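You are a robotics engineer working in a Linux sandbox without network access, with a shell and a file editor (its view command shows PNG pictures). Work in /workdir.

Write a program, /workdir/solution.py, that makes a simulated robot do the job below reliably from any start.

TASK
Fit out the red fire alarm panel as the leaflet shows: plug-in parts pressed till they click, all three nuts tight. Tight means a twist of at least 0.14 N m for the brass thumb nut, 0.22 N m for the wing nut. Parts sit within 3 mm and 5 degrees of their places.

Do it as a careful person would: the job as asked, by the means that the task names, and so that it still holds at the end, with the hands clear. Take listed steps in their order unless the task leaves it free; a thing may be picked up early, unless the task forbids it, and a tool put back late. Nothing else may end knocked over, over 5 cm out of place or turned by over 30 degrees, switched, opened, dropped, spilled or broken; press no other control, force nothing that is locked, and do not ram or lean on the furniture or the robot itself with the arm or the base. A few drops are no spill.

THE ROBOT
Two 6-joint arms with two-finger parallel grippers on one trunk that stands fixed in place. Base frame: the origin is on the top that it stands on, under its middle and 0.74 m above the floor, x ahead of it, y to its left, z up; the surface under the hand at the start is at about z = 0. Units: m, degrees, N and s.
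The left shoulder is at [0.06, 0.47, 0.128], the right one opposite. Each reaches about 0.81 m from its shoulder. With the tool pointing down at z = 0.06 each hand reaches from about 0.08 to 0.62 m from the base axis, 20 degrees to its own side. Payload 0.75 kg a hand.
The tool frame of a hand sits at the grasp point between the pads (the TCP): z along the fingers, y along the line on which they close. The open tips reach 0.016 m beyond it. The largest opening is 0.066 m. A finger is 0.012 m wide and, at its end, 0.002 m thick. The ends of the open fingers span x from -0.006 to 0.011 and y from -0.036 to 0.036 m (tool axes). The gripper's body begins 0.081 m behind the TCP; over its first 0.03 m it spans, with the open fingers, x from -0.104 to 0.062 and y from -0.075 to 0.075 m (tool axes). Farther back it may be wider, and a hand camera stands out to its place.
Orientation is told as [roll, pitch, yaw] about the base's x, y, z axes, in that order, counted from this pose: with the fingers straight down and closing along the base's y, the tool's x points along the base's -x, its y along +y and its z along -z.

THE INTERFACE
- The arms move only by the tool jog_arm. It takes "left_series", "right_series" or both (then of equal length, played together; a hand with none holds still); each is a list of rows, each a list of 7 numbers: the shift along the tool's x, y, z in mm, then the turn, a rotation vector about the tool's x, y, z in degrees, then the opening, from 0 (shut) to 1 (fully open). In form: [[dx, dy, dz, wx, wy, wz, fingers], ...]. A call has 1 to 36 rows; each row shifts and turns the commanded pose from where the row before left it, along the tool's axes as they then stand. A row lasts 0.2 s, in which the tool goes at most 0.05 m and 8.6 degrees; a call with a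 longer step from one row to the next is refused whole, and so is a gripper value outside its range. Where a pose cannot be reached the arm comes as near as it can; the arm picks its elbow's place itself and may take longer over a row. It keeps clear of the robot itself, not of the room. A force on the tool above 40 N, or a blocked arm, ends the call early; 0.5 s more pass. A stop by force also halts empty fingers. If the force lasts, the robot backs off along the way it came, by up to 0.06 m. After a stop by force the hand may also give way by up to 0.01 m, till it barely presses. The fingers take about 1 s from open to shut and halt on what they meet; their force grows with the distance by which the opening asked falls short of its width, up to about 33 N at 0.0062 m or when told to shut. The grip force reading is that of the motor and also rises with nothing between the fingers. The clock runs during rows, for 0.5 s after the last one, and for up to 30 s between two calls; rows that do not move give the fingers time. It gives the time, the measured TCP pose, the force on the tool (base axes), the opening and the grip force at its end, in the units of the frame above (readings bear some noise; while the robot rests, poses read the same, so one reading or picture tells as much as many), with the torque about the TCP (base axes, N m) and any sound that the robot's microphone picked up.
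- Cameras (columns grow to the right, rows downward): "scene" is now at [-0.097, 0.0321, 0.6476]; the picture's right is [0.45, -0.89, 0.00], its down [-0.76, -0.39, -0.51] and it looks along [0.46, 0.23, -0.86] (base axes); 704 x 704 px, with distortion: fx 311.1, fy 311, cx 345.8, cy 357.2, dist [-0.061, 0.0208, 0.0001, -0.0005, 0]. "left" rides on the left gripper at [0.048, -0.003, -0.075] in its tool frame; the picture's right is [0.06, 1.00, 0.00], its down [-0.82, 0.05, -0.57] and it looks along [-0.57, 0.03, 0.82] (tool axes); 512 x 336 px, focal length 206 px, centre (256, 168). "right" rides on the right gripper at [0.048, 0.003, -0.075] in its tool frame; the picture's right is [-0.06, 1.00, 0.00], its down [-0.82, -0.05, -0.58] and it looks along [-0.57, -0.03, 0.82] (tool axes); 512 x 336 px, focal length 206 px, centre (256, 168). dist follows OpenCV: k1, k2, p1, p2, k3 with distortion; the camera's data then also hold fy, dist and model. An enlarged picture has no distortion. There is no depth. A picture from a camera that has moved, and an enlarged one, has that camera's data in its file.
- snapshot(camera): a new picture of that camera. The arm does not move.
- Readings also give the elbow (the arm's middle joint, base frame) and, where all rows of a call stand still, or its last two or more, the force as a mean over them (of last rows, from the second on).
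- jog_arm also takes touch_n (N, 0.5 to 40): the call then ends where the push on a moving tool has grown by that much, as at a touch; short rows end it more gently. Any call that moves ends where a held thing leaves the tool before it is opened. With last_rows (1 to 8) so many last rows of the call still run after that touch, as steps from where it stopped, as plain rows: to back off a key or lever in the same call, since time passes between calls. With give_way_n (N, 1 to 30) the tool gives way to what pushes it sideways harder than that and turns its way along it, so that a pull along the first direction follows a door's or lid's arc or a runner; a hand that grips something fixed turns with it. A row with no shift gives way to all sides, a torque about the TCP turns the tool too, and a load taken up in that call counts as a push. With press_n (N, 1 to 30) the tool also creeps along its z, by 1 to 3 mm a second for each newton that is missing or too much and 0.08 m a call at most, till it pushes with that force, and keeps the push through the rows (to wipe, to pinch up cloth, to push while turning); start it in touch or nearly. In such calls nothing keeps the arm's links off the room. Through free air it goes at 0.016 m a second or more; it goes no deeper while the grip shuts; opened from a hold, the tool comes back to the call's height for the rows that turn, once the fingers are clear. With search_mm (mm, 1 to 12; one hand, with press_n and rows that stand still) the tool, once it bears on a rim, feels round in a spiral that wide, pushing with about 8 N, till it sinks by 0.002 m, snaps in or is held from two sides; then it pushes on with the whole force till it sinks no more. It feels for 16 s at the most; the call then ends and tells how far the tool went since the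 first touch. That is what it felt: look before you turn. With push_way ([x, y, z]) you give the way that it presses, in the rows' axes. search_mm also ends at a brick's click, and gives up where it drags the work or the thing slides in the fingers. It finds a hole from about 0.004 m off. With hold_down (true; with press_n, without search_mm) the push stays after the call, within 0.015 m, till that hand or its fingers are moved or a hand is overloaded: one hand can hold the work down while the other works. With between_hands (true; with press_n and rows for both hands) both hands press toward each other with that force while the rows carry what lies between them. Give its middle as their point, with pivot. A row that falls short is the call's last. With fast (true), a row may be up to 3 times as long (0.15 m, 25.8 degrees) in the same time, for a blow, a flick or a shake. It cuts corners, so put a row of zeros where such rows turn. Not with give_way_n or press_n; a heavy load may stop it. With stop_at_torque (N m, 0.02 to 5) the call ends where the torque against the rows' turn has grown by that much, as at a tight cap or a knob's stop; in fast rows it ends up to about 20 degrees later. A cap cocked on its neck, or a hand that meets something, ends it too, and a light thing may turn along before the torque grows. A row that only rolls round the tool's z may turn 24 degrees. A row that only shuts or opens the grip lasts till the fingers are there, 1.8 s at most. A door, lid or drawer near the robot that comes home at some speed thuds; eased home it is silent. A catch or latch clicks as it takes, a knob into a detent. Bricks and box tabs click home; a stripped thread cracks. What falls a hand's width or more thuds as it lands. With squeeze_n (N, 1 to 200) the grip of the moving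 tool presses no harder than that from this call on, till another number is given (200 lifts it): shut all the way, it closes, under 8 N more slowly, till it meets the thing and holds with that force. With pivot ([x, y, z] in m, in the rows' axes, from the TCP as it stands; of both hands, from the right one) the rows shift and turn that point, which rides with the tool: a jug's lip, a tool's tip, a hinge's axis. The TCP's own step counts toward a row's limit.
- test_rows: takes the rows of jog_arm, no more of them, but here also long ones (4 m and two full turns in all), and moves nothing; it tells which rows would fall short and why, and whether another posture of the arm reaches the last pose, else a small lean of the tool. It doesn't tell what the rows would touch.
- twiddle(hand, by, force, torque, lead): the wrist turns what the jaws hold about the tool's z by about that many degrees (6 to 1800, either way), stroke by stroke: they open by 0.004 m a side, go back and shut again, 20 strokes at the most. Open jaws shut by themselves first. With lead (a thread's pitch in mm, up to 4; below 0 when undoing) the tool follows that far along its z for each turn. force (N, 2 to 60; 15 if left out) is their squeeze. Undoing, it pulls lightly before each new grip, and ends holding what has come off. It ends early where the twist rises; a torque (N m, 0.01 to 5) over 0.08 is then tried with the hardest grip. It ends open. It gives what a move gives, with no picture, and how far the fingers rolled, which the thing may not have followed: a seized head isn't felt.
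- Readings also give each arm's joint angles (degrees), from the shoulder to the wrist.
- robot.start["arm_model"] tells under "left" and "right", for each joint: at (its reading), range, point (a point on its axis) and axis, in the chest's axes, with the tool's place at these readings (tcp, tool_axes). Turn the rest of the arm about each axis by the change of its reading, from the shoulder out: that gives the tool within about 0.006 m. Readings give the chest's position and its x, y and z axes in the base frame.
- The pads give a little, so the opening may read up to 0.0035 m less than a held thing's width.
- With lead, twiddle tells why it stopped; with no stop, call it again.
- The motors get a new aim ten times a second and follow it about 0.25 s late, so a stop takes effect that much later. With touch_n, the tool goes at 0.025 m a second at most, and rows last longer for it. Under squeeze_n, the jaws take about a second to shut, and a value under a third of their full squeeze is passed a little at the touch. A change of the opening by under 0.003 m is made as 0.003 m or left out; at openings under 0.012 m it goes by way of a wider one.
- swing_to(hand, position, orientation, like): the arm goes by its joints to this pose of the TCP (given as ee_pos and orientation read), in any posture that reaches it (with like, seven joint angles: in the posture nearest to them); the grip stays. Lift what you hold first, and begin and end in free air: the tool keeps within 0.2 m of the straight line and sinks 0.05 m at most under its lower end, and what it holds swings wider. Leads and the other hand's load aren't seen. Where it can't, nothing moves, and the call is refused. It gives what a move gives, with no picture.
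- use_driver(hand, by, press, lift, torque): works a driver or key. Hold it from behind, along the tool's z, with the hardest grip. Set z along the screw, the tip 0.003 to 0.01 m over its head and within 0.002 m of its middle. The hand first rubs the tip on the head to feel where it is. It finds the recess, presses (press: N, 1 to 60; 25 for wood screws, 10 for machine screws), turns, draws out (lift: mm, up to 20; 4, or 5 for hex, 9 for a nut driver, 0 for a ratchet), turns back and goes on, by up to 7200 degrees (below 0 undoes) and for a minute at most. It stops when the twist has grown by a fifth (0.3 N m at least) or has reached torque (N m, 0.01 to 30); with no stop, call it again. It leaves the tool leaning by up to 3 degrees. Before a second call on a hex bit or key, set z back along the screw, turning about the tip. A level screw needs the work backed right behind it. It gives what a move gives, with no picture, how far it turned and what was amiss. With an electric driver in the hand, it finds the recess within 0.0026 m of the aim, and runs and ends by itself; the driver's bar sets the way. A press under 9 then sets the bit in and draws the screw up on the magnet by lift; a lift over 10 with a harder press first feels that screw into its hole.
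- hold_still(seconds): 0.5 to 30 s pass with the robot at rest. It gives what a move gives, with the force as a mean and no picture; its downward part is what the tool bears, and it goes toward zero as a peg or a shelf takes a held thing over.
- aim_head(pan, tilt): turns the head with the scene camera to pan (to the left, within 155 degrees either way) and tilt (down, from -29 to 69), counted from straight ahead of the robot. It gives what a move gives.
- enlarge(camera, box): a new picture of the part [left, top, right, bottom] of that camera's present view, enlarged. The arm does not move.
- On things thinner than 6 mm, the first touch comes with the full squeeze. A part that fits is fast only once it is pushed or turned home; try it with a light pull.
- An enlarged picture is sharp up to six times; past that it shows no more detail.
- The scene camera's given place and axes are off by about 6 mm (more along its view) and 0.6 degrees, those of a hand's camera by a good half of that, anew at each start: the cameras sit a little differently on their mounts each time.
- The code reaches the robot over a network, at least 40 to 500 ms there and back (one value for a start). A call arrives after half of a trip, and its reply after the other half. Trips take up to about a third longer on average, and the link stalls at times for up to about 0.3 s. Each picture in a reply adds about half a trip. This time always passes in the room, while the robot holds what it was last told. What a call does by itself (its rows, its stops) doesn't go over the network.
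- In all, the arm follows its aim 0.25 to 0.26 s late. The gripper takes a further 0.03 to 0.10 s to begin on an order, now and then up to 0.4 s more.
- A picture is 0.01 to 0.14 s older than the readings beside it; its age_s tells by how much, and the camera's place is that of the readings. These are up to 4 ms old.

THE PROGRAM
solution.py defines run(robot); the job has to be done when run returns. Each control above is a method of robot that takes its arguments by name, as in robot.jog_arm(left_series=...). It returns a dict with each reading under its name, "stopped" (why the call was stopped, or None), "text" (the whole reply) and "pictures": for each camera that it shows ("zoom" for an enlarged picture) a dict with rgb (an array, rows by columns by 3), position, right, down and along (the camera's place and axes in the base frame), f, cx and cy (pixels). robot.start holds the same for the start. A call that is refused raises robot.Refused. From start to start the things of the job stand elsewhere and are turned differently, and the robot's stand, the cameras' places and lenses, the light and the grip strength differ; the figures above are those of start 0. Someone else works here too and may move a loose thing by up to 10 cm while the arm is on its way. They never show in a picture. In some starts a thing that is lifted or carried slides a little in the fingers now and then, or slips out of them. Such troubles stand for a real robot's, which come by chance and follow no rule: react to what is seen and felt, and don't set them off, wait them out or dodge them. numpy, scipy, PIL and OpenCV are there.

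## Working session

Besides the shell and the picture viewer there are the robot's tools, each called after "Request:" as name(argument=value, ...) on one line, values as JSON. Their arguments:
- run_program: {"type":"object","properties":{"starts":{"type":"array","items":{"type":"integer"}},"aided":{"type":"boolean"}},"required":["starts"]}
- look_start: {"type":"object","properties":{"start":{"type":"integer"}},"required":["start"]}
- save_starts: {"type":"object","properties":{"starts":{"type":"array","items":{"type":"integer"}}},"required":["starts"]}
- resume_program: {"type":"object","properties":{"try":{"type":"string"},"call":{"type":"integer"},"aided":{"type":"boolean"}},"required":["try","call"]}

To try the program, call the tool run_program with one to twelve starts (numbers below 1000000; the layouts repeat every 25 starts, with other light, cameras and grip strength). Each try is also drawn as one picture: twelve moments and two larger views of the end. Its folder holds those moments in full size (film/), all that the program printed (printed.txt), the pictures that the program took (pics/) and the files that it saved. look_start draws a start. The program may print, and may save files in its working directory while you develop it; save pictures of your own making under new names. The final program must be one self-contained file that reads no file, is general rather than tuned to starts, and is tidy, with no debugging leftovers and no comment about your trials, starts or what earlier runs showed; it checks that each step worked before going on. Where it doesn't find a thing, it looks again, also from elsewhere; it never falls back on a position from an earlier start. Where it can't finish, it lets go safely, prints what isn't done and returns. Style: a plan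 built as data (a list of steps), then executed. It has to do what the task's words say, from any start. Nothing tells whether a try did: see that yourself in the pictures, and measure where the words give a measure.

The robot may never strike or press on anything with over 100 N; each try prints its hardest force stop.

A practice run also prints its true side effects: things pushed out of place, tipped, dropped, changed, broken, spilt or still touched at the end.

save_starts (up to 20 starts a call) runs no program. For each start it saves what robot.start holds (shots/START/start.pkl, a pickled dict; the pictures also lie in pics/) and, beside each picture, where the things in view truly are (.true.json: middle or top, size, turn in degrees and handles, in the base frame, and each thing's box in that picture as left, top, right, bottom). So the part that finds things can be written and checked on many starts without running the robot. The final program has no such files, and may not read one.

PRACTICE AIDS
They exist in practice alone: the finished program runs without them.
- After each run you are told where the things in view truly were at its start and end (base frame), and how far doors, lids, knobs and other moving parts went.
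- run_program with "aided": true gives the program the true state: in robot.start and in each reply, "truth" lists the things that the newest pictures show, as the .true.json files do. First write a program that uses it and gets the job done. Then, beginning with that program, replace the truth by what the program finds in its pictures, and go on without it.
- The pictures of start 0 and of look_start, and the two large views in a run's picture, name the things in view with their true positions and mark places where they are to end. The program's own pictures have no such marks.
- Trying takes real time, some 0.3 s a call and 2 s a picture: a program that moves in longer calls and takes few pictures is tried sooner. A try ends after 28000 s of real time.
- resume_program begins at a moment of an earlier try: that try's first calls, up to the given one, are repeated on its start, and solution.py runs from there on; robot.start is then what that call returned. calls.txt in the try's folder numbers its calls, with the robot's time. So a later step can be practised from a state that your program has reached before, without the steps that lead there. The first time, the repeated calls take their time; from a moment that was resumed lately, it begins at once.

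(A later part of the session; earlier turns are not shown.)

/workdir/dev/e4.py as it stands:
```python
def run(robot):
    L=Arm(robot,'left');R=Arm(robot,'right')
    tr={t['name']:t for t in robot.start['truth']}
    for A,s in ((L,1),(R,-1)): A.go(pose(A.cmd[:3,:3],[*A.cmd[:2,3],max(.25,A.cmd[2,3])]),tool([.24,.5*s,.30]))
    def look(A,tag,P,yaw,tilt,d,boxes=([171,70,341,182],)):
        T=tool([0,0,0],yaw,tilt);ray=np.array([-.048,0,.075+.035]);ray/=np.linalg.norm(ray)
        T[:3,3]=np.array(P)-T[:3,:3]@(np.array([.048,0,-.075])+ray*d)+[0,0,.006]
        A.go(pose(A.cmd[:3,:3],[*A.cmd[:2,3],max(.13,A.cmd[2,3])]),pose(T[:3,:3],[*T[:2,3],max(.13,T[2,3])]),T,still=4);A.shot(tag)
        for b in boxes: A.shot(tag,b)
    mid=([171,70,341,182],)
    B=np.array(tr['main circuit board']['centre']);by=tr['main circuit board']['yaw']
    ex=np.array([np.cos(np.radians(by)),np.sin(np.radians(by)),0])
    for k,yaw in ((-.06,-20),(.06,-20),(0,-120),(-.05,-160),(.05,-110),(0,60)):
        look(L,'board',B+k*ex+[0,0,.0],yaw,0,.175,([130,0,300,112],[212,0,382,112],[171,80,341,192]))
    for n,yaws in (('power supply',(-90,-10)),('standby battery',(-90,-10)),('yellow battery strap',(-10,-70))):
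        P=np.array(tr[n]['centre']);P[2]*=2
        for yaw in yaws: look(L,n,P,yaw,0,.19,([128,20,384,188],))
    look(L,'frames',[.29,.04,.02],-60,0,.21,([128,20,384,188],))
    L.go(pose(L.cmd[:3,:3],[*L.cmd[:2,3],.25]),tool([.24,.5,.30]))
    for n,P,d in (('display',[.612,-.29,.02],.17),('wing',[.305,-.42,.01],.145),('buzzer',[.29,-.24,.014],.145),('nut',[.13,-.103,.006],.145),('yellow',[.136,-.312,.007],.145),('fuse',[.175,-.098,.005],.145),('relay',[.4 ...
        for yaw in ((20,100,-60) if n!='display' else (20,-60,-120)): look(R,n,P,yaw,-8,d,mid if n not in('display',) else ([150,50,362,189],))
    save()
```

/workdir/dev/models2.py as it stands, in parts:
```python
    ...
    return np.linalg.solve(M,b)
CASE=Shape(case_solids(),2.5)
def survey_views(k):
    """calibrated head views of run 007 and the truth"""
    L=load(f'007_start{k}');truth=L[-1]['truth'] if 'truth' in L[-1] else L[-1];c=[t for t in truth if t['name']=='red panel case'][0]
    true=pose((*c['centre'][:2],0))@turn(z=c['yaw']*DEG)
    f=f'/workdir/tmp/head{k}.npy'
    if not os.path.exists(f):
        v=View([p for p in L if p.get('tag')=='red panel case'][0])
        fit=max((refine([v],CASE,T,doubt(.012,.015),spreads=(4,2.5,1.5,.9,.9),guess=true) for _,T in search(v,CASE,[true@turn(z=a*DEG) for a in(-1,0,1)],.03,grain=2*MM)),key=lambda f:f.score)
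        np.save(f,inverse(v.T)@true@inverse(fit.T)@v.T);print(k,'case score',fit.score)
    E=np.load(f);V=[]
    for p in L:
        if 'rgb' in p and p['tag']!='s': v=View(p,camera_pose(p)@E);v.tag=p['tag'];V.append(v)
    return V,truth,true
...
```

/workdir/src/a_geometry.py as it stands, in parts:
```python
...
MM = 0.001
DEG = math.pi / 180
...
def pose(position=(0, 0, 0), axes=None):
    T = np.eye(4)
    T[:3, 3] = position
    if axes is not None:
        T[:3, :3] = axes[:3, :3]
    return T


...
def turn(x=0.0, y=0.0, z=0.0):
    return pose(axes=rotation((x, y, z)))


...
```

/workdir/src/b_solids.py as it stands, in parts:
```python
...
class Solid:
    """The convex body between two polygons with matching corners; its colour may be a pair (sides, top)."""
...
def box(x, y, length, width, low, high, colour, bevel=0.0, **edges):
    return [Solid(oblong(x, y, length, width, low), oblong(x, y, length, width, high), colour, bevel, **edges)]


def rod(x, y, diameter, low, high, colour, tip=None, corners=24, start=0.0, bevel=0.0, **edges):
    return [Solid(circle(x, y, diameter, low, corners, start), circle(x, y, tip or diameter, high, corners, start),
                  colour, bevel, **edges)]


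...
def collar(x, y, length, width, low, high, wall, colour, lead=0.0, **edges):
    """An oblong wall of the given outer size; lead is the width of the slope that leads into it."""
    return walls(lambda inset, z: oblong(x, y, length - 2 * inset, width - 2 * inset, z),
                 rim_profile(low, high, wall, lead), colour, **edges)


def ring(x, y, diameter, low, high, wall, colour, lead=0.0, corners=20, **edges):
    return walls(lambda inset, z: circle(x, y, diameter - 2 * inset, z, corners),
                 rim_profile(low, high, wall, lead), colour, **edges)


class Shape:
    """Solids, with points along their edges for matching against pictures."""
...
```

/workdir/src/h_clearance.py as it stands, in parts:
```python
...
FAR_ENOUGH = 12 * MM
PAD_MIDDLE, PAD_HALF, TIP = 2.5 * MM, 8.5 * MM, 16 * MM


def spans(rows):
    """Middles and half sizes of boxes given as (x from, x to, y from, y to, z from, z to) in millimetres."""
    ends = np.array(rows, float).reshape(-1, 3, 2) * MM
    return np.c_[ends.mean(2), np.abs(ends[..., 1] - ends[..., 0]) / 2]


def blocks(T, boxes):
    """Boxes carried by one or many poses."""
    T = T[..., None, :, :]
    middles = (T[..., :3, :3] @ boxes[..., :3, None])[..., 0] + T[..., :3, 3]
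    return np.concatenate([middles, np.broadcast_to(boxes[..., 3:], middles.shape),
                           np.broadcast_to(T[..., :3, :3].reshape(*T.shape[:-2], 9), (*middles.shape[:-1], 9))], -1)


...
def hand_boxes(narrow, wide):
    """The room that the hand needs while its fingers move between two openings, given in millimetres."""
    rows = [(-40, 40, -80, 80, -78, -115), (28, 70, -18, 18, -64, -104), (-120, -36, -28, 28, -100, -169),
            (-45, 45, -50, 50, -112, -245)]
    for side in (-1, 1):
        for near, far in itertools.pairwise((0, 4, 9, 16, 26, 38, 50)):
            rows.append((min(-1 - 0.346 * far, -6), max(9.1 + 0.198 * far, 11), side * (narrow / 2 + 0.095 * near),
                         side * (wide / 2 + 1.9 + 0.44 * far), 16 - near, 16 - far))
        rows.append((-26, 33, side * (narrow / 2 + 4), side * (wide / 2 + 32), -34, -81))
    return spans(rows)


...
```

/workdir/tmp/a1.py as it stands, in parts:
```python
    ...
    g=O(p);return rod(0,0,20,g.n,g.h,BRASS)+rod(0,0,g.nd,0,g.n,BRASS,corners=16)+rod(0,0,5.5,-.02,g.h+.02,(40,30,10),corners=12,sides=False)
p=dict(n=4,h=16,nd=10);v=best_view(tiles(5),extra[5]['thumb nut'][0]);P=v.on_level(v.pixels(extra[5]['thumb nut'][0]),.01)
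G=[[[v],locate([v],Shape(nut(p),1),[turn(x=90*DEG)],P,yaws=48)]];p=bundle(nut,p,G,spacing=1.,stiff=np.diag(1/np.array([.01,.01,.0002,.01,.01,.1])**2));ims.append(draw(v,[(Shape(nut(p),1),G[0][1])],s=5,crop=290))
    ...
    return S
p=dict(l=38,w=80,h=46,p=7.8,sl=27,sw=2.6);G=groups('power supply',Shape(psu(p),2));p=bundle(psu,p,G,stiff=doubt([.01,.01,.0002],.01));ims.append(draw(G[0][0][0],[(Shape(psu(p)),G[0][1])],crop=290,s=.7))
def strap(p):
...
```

View /workdir/tmp/a.jpg

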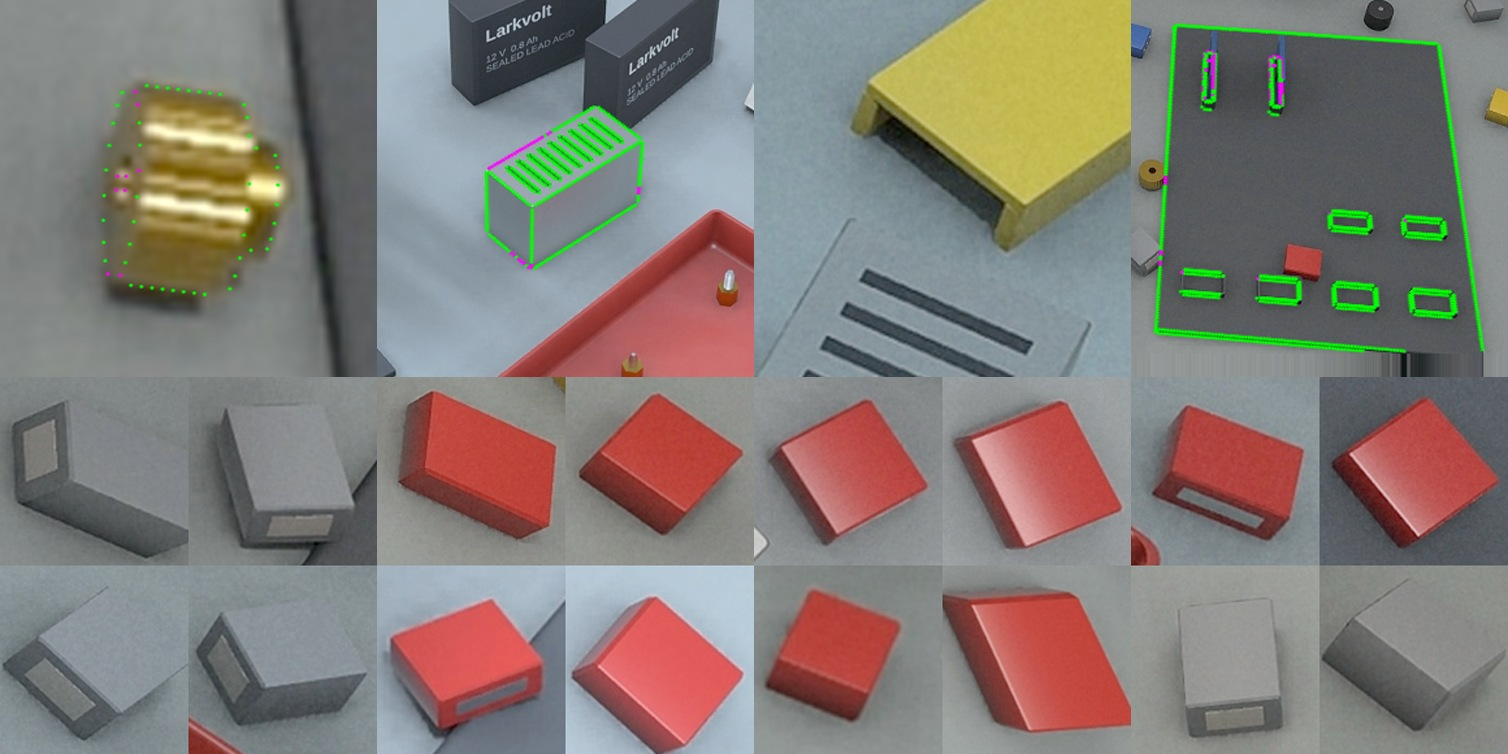

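```bash
cd /workdir && cat > src/c_models.py <<'E'
# ---------------------------------------------------------------------------
# The things of the job. A part's origin is the middle of its underside as it sits in the panel.
# ---------------------------------------------------------------------------

RED, PINK, BLACK, SLATE = (150, 40, 38), (170, 85, 85), (24, 22, 24), (62, 62, 65)
WHITE, GREY, STEEL, BRASS = (215, 215, 215), (128, 132, 136), (110, 105, 105), (150, 115, 30)
ORANGE, BLUE, YELLOW, GREEN = (205, 100, 30), (50, 100, 190), (200, 160, 30), (45, 115, 65)
UNLINED = dict(rims=(False, False), sides=False)
TOP_RIM = dict(rims=(False, True), sides=False)

STUDS = ((-114, 79), (74, 7))
PINS = ((-114, 3), (74, 71))
TALL_STUD = (-32, -62)

UPRIGHT, ON_FRONT, ON_SIDE, ON_HEAD = np.eye(4), turn(x=90 * DEG), turn(y=90 * DEG), turn(x=180 * DEG)


def spans(rows):
    """Middles and half sizes of boxes given as (x from, x to, y from, y to, z from, z to) in millimetres."""
    ends = np.array(rows, float).reshape(-1, 3, 2) * MM
    return np.c_[ends.mean(2), np.abs(ends[..., 1] - ends[..., 0]) / 2]


def span(x, y, length, width, low, high):
    return x - length / 2, x + length / 2, y - width / 2, y + width / 2, low, high


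class Kind:
    """What all things of one sort share.

    tint: brightness, red less green and green less blue, against the bench's, and how much the first may vary.
    hull: the boxes that it fills. turns: how many times it looks alike in a full turn about its z.
    rests: the ways it may lie, the usual one first. grips: (axis, width, spots) by which it may be held.
    marks: solids that tell the faces of a plain block apart."""

    def __init__(self, name, solids, tint, hull=None, turns=1, rests=(UPRIGHT,), grips=(), marks=(), spacing=1.5):
        self.name, self.tint, self.turns, self.rests, self.grips = name, np.array(tint), turns, rests, grips
        self.shape = Shape(solids, spacing)
        self.marked = Shape([*solids[:1], *marks], spacing) if marks else None
        self.middle, self.size = self.shape.middle, self.shape.size
        self.hull = np.r_[self.middle, self.size / 2][None] if hull is None else spans(hull)
        self.likenesses = np.array([turn(z=2 * math.pi * i / turns) for i in range(turns)])
        self.corners = np.vstack([solid.corners for solid in solids])

    def resting(self, axes, x, y, ground):
        """The pose with these axes whose middle is over a spot, and whose lowest corner is on the ground."""
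        R = axes[:3, :3]
        return pose(np.r_[(x, y) - (R @ self.middle)[:2], ground - (self.corners @ R[2]).min()], R)


def finger_solids(opening, margin=0.0):
    solids = []
    for side in (-1, 1):
        def section(z, back, front, thick):
            inner = opening / 2 + 0.1 + (16 - z) * 0.095
            corners = ((back - margin, -margin), (front + margin, -margin),
                       (front + margin, thick + margin), (back - margin, thick + margin))
            return [(x, side * (inner + y), z) for x, y in corners]
        tip, knee = section(16 + margin, -1, 9.1, 1.7), section(-34, -18.3, 19, 18.85)
        solids.append(Solid(tip, knee, BLACK, rims=(True, False), sides=(0, 2)))
        if margin:
            solids += [Solid(knee, section(-48, -22, 31, 22), BLACK),
                       Solid(section(-48, -22, 31, 22), section(-62, -24, 31, 22), BLACK)]
    return solids


@functools.lru_cache(maxsize=None)
def finger_screen(opening):
    return Shape(finger_solids(opening, 1.0), 50)


def case_kind():
    solids = collar(0, 0, 300, 220, 1, 29.8, 3, RED, bevel=1.2, sides=(1, 2)) + box(0, 0, 296, 216, 0, 6, PINK, **UNLINED)
    hull = [span(0, 0, 300, 220, 0, 6), span(*TALL_STUD, 6, 6, 6, 84), span(113, -60, 27, 39.5, 6, 42),
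            *(span(x, 0, 3, 220, 0, 30) for x in (-148.5, 148.5)), *(span(0, y, 300, 3, 0, 30) for y in (-108.5, 108.5)),
            span(-32, -62, 213, 32, 6, 16), span(118, 52, 46, 88, 6, 16)]
    for x, y in itertools.product((-55, 15), (13, 73)):
        solids += rod(x, y, 8.2, 6, 16.2, (STEEL, WHITE), corners=16, **TOP_RIM)
    for places, top, tip, taper in ((STUDS, 27.1, 3.3, 1), (PINS, 24.3, 2.4, 4)):
        for x, y in places:
            solids += rod(x, y, 11.2, 6, 16.2, ((90, 25, 10), BRASS), corners=6, start=30 * DEG, **TOP_RIM)
            solids += rod(x, y, 4.8, 16.2, top - taper, STEEL, corners=12, **UNLINED)
            solids += rod(x, y, 4.8, top - taper, top, (STEEL, WHITE), tip=tip, corners=8, **TOP_RIM)
            hull.append(span(x, y, 5, 5, 6, top))
    solids += rod(*TALL_STUD, 5.4, 6, 70, RED, corners=16, **UNLINED)
    solids += rod(*TALL_STUD, 6, 70, 83, STEEL, corners=16, rims=(False, False))
    solids += rod(*TALL_STUD, 6, 83, 84, (STEEL, WHITE), tip=4.2, corners=12, **TOP_RIM)
    for x in (-87, 23):
        solids += collar(x, -62, 102.9, 31.9, 6, 16, 2.8, (BLACK, SLATE))
    solids += collar(118, 52, 46.1, 88.1, 6, 15.9, 3.5, ((140, 65, 62), (170, 170, 170)), lead=1.7, sides=(1, 2))
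    solids += box(113, -60, 27.2, 39.5, 6, 36.1, (BLACK, SLATE)) + collar(113, -60, 26.4, 38.8, 36.1, 42.1, 2, (BLACK, SLATE))
    return Kind("case", solids, (-0.35, 0.81, 0.04, 0.3), hull, spacing=2.5)


def board_kind():
    solids = box(0, 0, 210, 99.8, 0, 2, ((40, 100, 55), (70, 125, 85)), sides=False)
    hull = [span(0, 0, 210, 100, 0, 2), span(0, 0, 30, 20, 2, 28), span(60, -32, 27, 27, 2, 7)]
    for x, y in STUDS + PINS:
        solids += rod(x + 20, y - 43, 6.4, 1.9, 2.02, (50, 50, 50), corners=12, **TOP_RIM)
    sockets = [(x, 36, 28.8, 17.8, 10, 2.15, colour, 0.9) for x, colour in zip((-57, -19, 19, 57), (ORANGE, BLUE, YELLOW, WHITE))]
    sockets += [(x, -8, 9.8, 49.8, 12, 2.7, WHITE, 1.45) for x in (-76, -42)]
    sockets += [(x, 2, 19.65, 24.65, 8, 2.1, ((45, 45, 47), (95, 95, 98)), 1) for x in (42, 74)]
    sockets += [(x, -36, 28.6, 14.6, 9, 2, (BLACK, SLATE), 1) for x in (-12, 24)]
    for x, y, length, width, top, wall, colour, lead in sockets:
        solids += collar(x, y, length, width, 2, top, wall, colour, lead)
        hull.append(span(x, y, length, width, 2, top))
    solids += ring(60, -32, 27, 2, 7.2, 2.2, WHITE, 1)
    for i in range(-3, 4):
        solids += box(i * 28 / 6, 0, 2, 20, 2, 28, ((15, 15, 15), (50, 50, 52)))
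    solids += box(0, 0, 29.8, 19.8, 2, 5, (15, 15, 15), **UNLINED)
    return Kind("circuit board", solids, (-0.5, -0.42, 0.27, 0.4), hull, spacing=2.0,
                grips=((0, 30, ((0, 0, 14),)), (1, 20, ((0, 0, 14),))))


def mat_kind():
    solids, hull = box(0, 0, 216, 268, 0, 6, (75, 78, 82), 1), [span(0, 0, 216, 268, 0, 6)]
    pockets = [(x, -99, 28.4, 17, 11) for x in (-78, -26, 26, 78)] + [(x, -41, 28.4, 14, 11) for x in (26, 78)]
    for x, y, length, width, top in pockets + [(x, 75, 8.6, 49.7, 15.7) for x in (-78, -26)]:
        solids += collar(x, y, length, width, 6, top, 1.5, (BLACK, SLATE))
        hull.append(span(x, y, length, width, 6, top))
    return Kind("mat", solids, (-0.44, -0.03, -0.05, 0.12), hull, spacing=4.0)


def stand_hull(x, y, width):
    """Steps that cover a leaflet stand whose lower edge is at x, y; it leans back towards +y."""
    return [(x - width / 2, x + width / 2, y + 0.54 * z - 4, y + 200, z, z + 15) for z in range(0, 270, 15)]


def leaflet_kind():
    faces = [[(x, y + 0.54 * z, z) for x, z in ((-210, 1), (210, 1), (210, 265), (-210, 265))] for y in (0, 3)]
    return Kind("leaflet", [Solid(*faces, (190, 190, 185), rims=(True, False), sides=False)], (0.2, 0.04, 0.09, 0.2),
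                stand_hull(0, 0, 430), spacing=4.0)


def neighbour_kind():
    """The job next door, known by its green block: with it go a bin, a smoke alarm, a tray and a leaflet stand."""
    solids = box(0, 0, 98, 55, 0, 12, (160, 185, 135)) + box(0, 0, 60, 22, 11, 12.1, WHITE, **TOP_RIM)
    hull = [span(0, 0, 100, 58, 0, 13), span(12, -107, 66, 96, 0, 33), span(170, -59, 140, 140, 0, 62),
            span(95, -59, 30, 30, 0, 10), span(335, -77, 110, 110, 0, 25), *stand_hull(171, 112, 440)]
    return Kind("neighbour", solids, (0.25, -0.06, 0.24, 0.15), hull, spacing=3.0)


def plug_kind(name, colour, tint):
    marks = []
    for x in (-7.6, 0, 7.6):
        marks += rod(x, 0, 4.4, 20, 21.05, STEEL, corners=12) + box(x, -6.05, 4.4, 1, 11, 15.5, BLACK)
    return Kind(name + " plug", box(0, 0, 24, 13, 0, 21, colour, 1), tint, rests=(ON_FRONT, UPRIGHT, ON_SIDE), marks=marks,
                grips=((0, 24, ((0, 0, 6), (0, 0, 10.5), (0, 0, 14))), (1, 13, ((0, 0, 7), (0, 0, 14))), (2, 21, ((0, 0, 10.5),))))


def thumb_nut_kind():
    solids = rod(0, 0, 19.8, 4, 14.5, BRASS) + rod(0, 0, 10.3, 0, 4, BRASS, corners=16)
    solids += rod(0, 0, 5.5, -0.02, 14.52, (40, 30, 10), corners=12, sides=False)
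    return Kind("thumb nut", solids, (-0.2, 0.21, 0.74, 0.6), turns=24, rests=(UPRIGHT, ON_FRONT, ON_HEAD),
                grips=((0, 20, ((0, 0, 9),)), (2, 14.5, ((0, 0, 7.25),))))


def wing_nut_kind():
    solids = rod(0, 0, 15, 0, 8.2, STEEL, corners=20) + rod(0, 0, 7, -0.02, 8.22, (40, 40, 40), corners=12, sides=False)
    wing = ((7.5, 0.5), (18, 8.7), (17.4, 16.5), (15.2, 18), (9, 16.7), (4.8, 7))
    solids += [Solid(*([(side * x, y, z) for x, z in wing] for y in (-1.5, 1.5)), STEEL, 0.6) for side in (-1, 1)]
    hull = [span(0, 0, 15, 15, 0, 8), span(-13, 0, 10, 3, 3, 18), span(13, 0, 10, 3, 3, 18)]
    rests = (ON_FRONT, *(turn(y=a * DEG) @ ON_FRONT for a in (-20, 20)), turn(x=115 * DEG), UPRIGHT)
    return Kind("wing nut", solids, (-0.15, -0.03, -0.01, 0.5), hull, 2, rests, spacing=1.0,
                grips=((0, 36, ((0, 0, 12.5),)), (1, 15, ((0, 0, 5),)), (2, 8, ((0, 0, 4),))))


def display_kind():
    solids = box(0, 0, 48.2, 64, 8, 22, WHITE, 0.6) + box(0, 0, 43.3, 59.2, 21, 22.1, (45, 45, 47), **TOP_RIM)
    solids += box(0, 19.1, 37.1, 14.6, 21, 22.2, (130, 180, 125), **TOP_RIM) + box(0, -32, 40, 0.4, 12, 20, GREEN)
    for y, colour in ((2.4, (200, 55, 50)), (-8.9, YELLOW), (-20.2, (50, 170, 85))):
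        solids += rod(-14.1, y, 7.4, 21, 22.2, colour, corners=10, **TOP_RIM)
    solids += box(0, 0, 22, 34, 0, 8, BLACK, **UNLINED)
    return Kind("display", solids, (0.2, -0.22, 0.28, 0.4), [span(0, 0, 48, 64, 8, 22), span(0, 0, 22, 34, 0, 8)], spacing=2.0,
                grips=((0, 48, ((0, 0, 14), (0, -18, 14), (0, 18, 14))),))


def supply_kind():
    solids = box(0, 0, 37.8, 79.8, 0, 46.2, (130, 132, 132), 0.5)
    for i in range(-4, 5):
        solids += box(0, 7.5 * i, 26, 2.8, 45, 46.3, (50, 50, 50), **TOP_RIM)
    return Kind("power supply", solids, (-0.1, -0.03, 0, 0.5), turns=2, rests=(UPRIGHT, ON_SIDE), spacing=2.5,
                grips=((0, 38, ((0, 0, 29), (0, -20, 29), (0, 20, 29))),))


def strap_kind():
    solids = box(0, 0, 140, 32.6, 9, 12, YELLOW, 0.4) + rod(0, 0, 7.4, 11, 12.05, (40, 35, 15), corners=12, **TOP_RIM)
    solids += box(0, -14.8, 140, 3, 0, 9, YELLOW, 0.4) + box(0, 14.8, 140, 3, 0, 9, YELLOW, 0.4)
    return Kind("strap", solids, (-0.04, 0.17, 0.94, 0.3), turns=2, spacing=2.0,
                grips=((1, 33, tuple((x, 0, 6) for x in (-55, -28, 0, 28, 55))),))


CASE, BOARD, MAT, LEAFLET, NEIGHBOUR = case_kind(), board_kind(), mat_kind(), leaflet_kind(), neighbour_kind()
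THUMB_NUT, WING_NUT, DISPLAY, SUPPLY, STRAP = thumb_nut_kind(), wing_nut_kind(), display_kind(), supply_kind(), strap_kind()
ORANGE_PLUG = plug_kind("orange", ORANGE, (-0.12, 0.58, 0.64, 0.3))
BLUE_PLUG = plug_kind("blue", BLUE, (-0.17, -0.38, -0.5, 0.3))
YELLOW_PLUG = plug_kind("yellow", YELLOW, (0.07, 0.18, 0.97, 0.25))
WHITE_PLUG = plug_kind("white", WHITE, (0.48, 0.03, 0.03, 0.15))
CARD = Kind("card", box(0, 0, 4.2, 44, 0, 40, (35, 70, 135), 0.7) + box(0, 0, 5.8, 18, 20.2, 32, BLACK),
            (-0.6, -0.33, -0.42, 0.5), [span(0, 0, 4.2, 44, 0, 40)], 2, (UPRIGHT, ON_SIDE),
            ((0, 4, ((0, 0, 26), *((0, y, z) for y in (-15, 15) for z in (12, 31)))), (1, 44, ((0, 0, 18), (0, 0, 30)))))
RELAY = Kind("relay", box(0, 0, 15, 20, 0, 24, GREY, 0.8), (0.1, -0.03, -0.04, 0.18), None, 2, (ON_SIDE, ON_FRONT, UPRIGHT),
             ((1, 20, ((0, 0, 6), (0, 0, 12), (0, 0, 16))), (0, 15, ((0, 0, 7), (0, 0, 15))), (2, 24, ((0, 0, 12),))),
             box(0, 0, 9, 12, 23, 24.05, WHITE))
FUSE = Kind("fuse", box(0, 0, 24, 10, 0, 20, (190, 45, 40), 0.8), (-0.27, 0.97, 0.05, 0.35), None, 2, (ON_FRONT, UPRIGHT, ON_SIDE),
            ((0, 24, ((0, 0, 6), (0, 0, 10), (0, 0, 13.5))), (1, 10, ((0, 0, 7), (0, 0, 13.5))), (2, 20, ((0, 0, 10),))),
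            box(0, 0, 17, 4, 19, 20.05, WHITE))
BUZZER = Kind("buzzer", rod(0, 0, 22, 0, 16, (BLACK, SLATE), bevel=0.8) + rod(0, 0, 4.3, 15, 16.05, WHITE, corners=16, **TOP_RIM),
              (-0.67, 0, -0.03, 0.2), None, 24, (UPRIGHT, ON_FRONT), ((0, 22, ((0, 0, 10.5),)), (2, 16, ((0, 0, 8),))),
              rod(0, 0, 4.3, 15, 16.05, WHITE, corners=12))
BATTERY = Kind("battery", box(0, 0, 96, 25, 0, 62, (45, 45, 50), 0.6), (-0.9, -0.03, -0.04, 0.3), None, 2, (UPRIGHT, ON_FRONT),
               ((1, 25, ((0, 0, 42), (-20, 0, 42), (20, 0, 42))),), spacing=3.0)
E
python3 - <<'E'
import re
s=open('/workdir/src/h_clearance.py').read()
a=s.index('def spans');b=s.index('def blocks')
s=s[:a]+s[b:]
s=s.replace("PAD_MIDDLE, PAD_HALF, TIP = 2.5 * MM, 8.5 * MM, 16 * MM","PAD_MIDDLE, TIP = 4.3 * MM, 16 * MM")
s=s.replace("(min(-1 - 0.346 * far, -6), max(9.1 + 0.198 * far, 11), side","(-0.6 - 0.346 * far, 9.6 + 0.198 * far, side")
s=s.replace("(0, 4, 9, 16, 26, 38, 50)","(0, 3, 8, 15, 25, 37, 50)")
open('/workdir/src/h_clearance.py','w').write(s)
E
sed -i 's/^CASE=Shape(case_solids(),2.5)/CASE_S=CASE.shape/; s/refine(\[v\],CASE,/refine([v],CASE_S,/; s/search(v,CASE,/search(v,CASE_S,/; /^ORANGE,BLUE/d' dev/models2.py; time python3 -c "exec(open('/workdir/dev/models2.py').read())"
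```

```text
real	0m0.643s
user	0m0.604s
sys	0m0.032s
```

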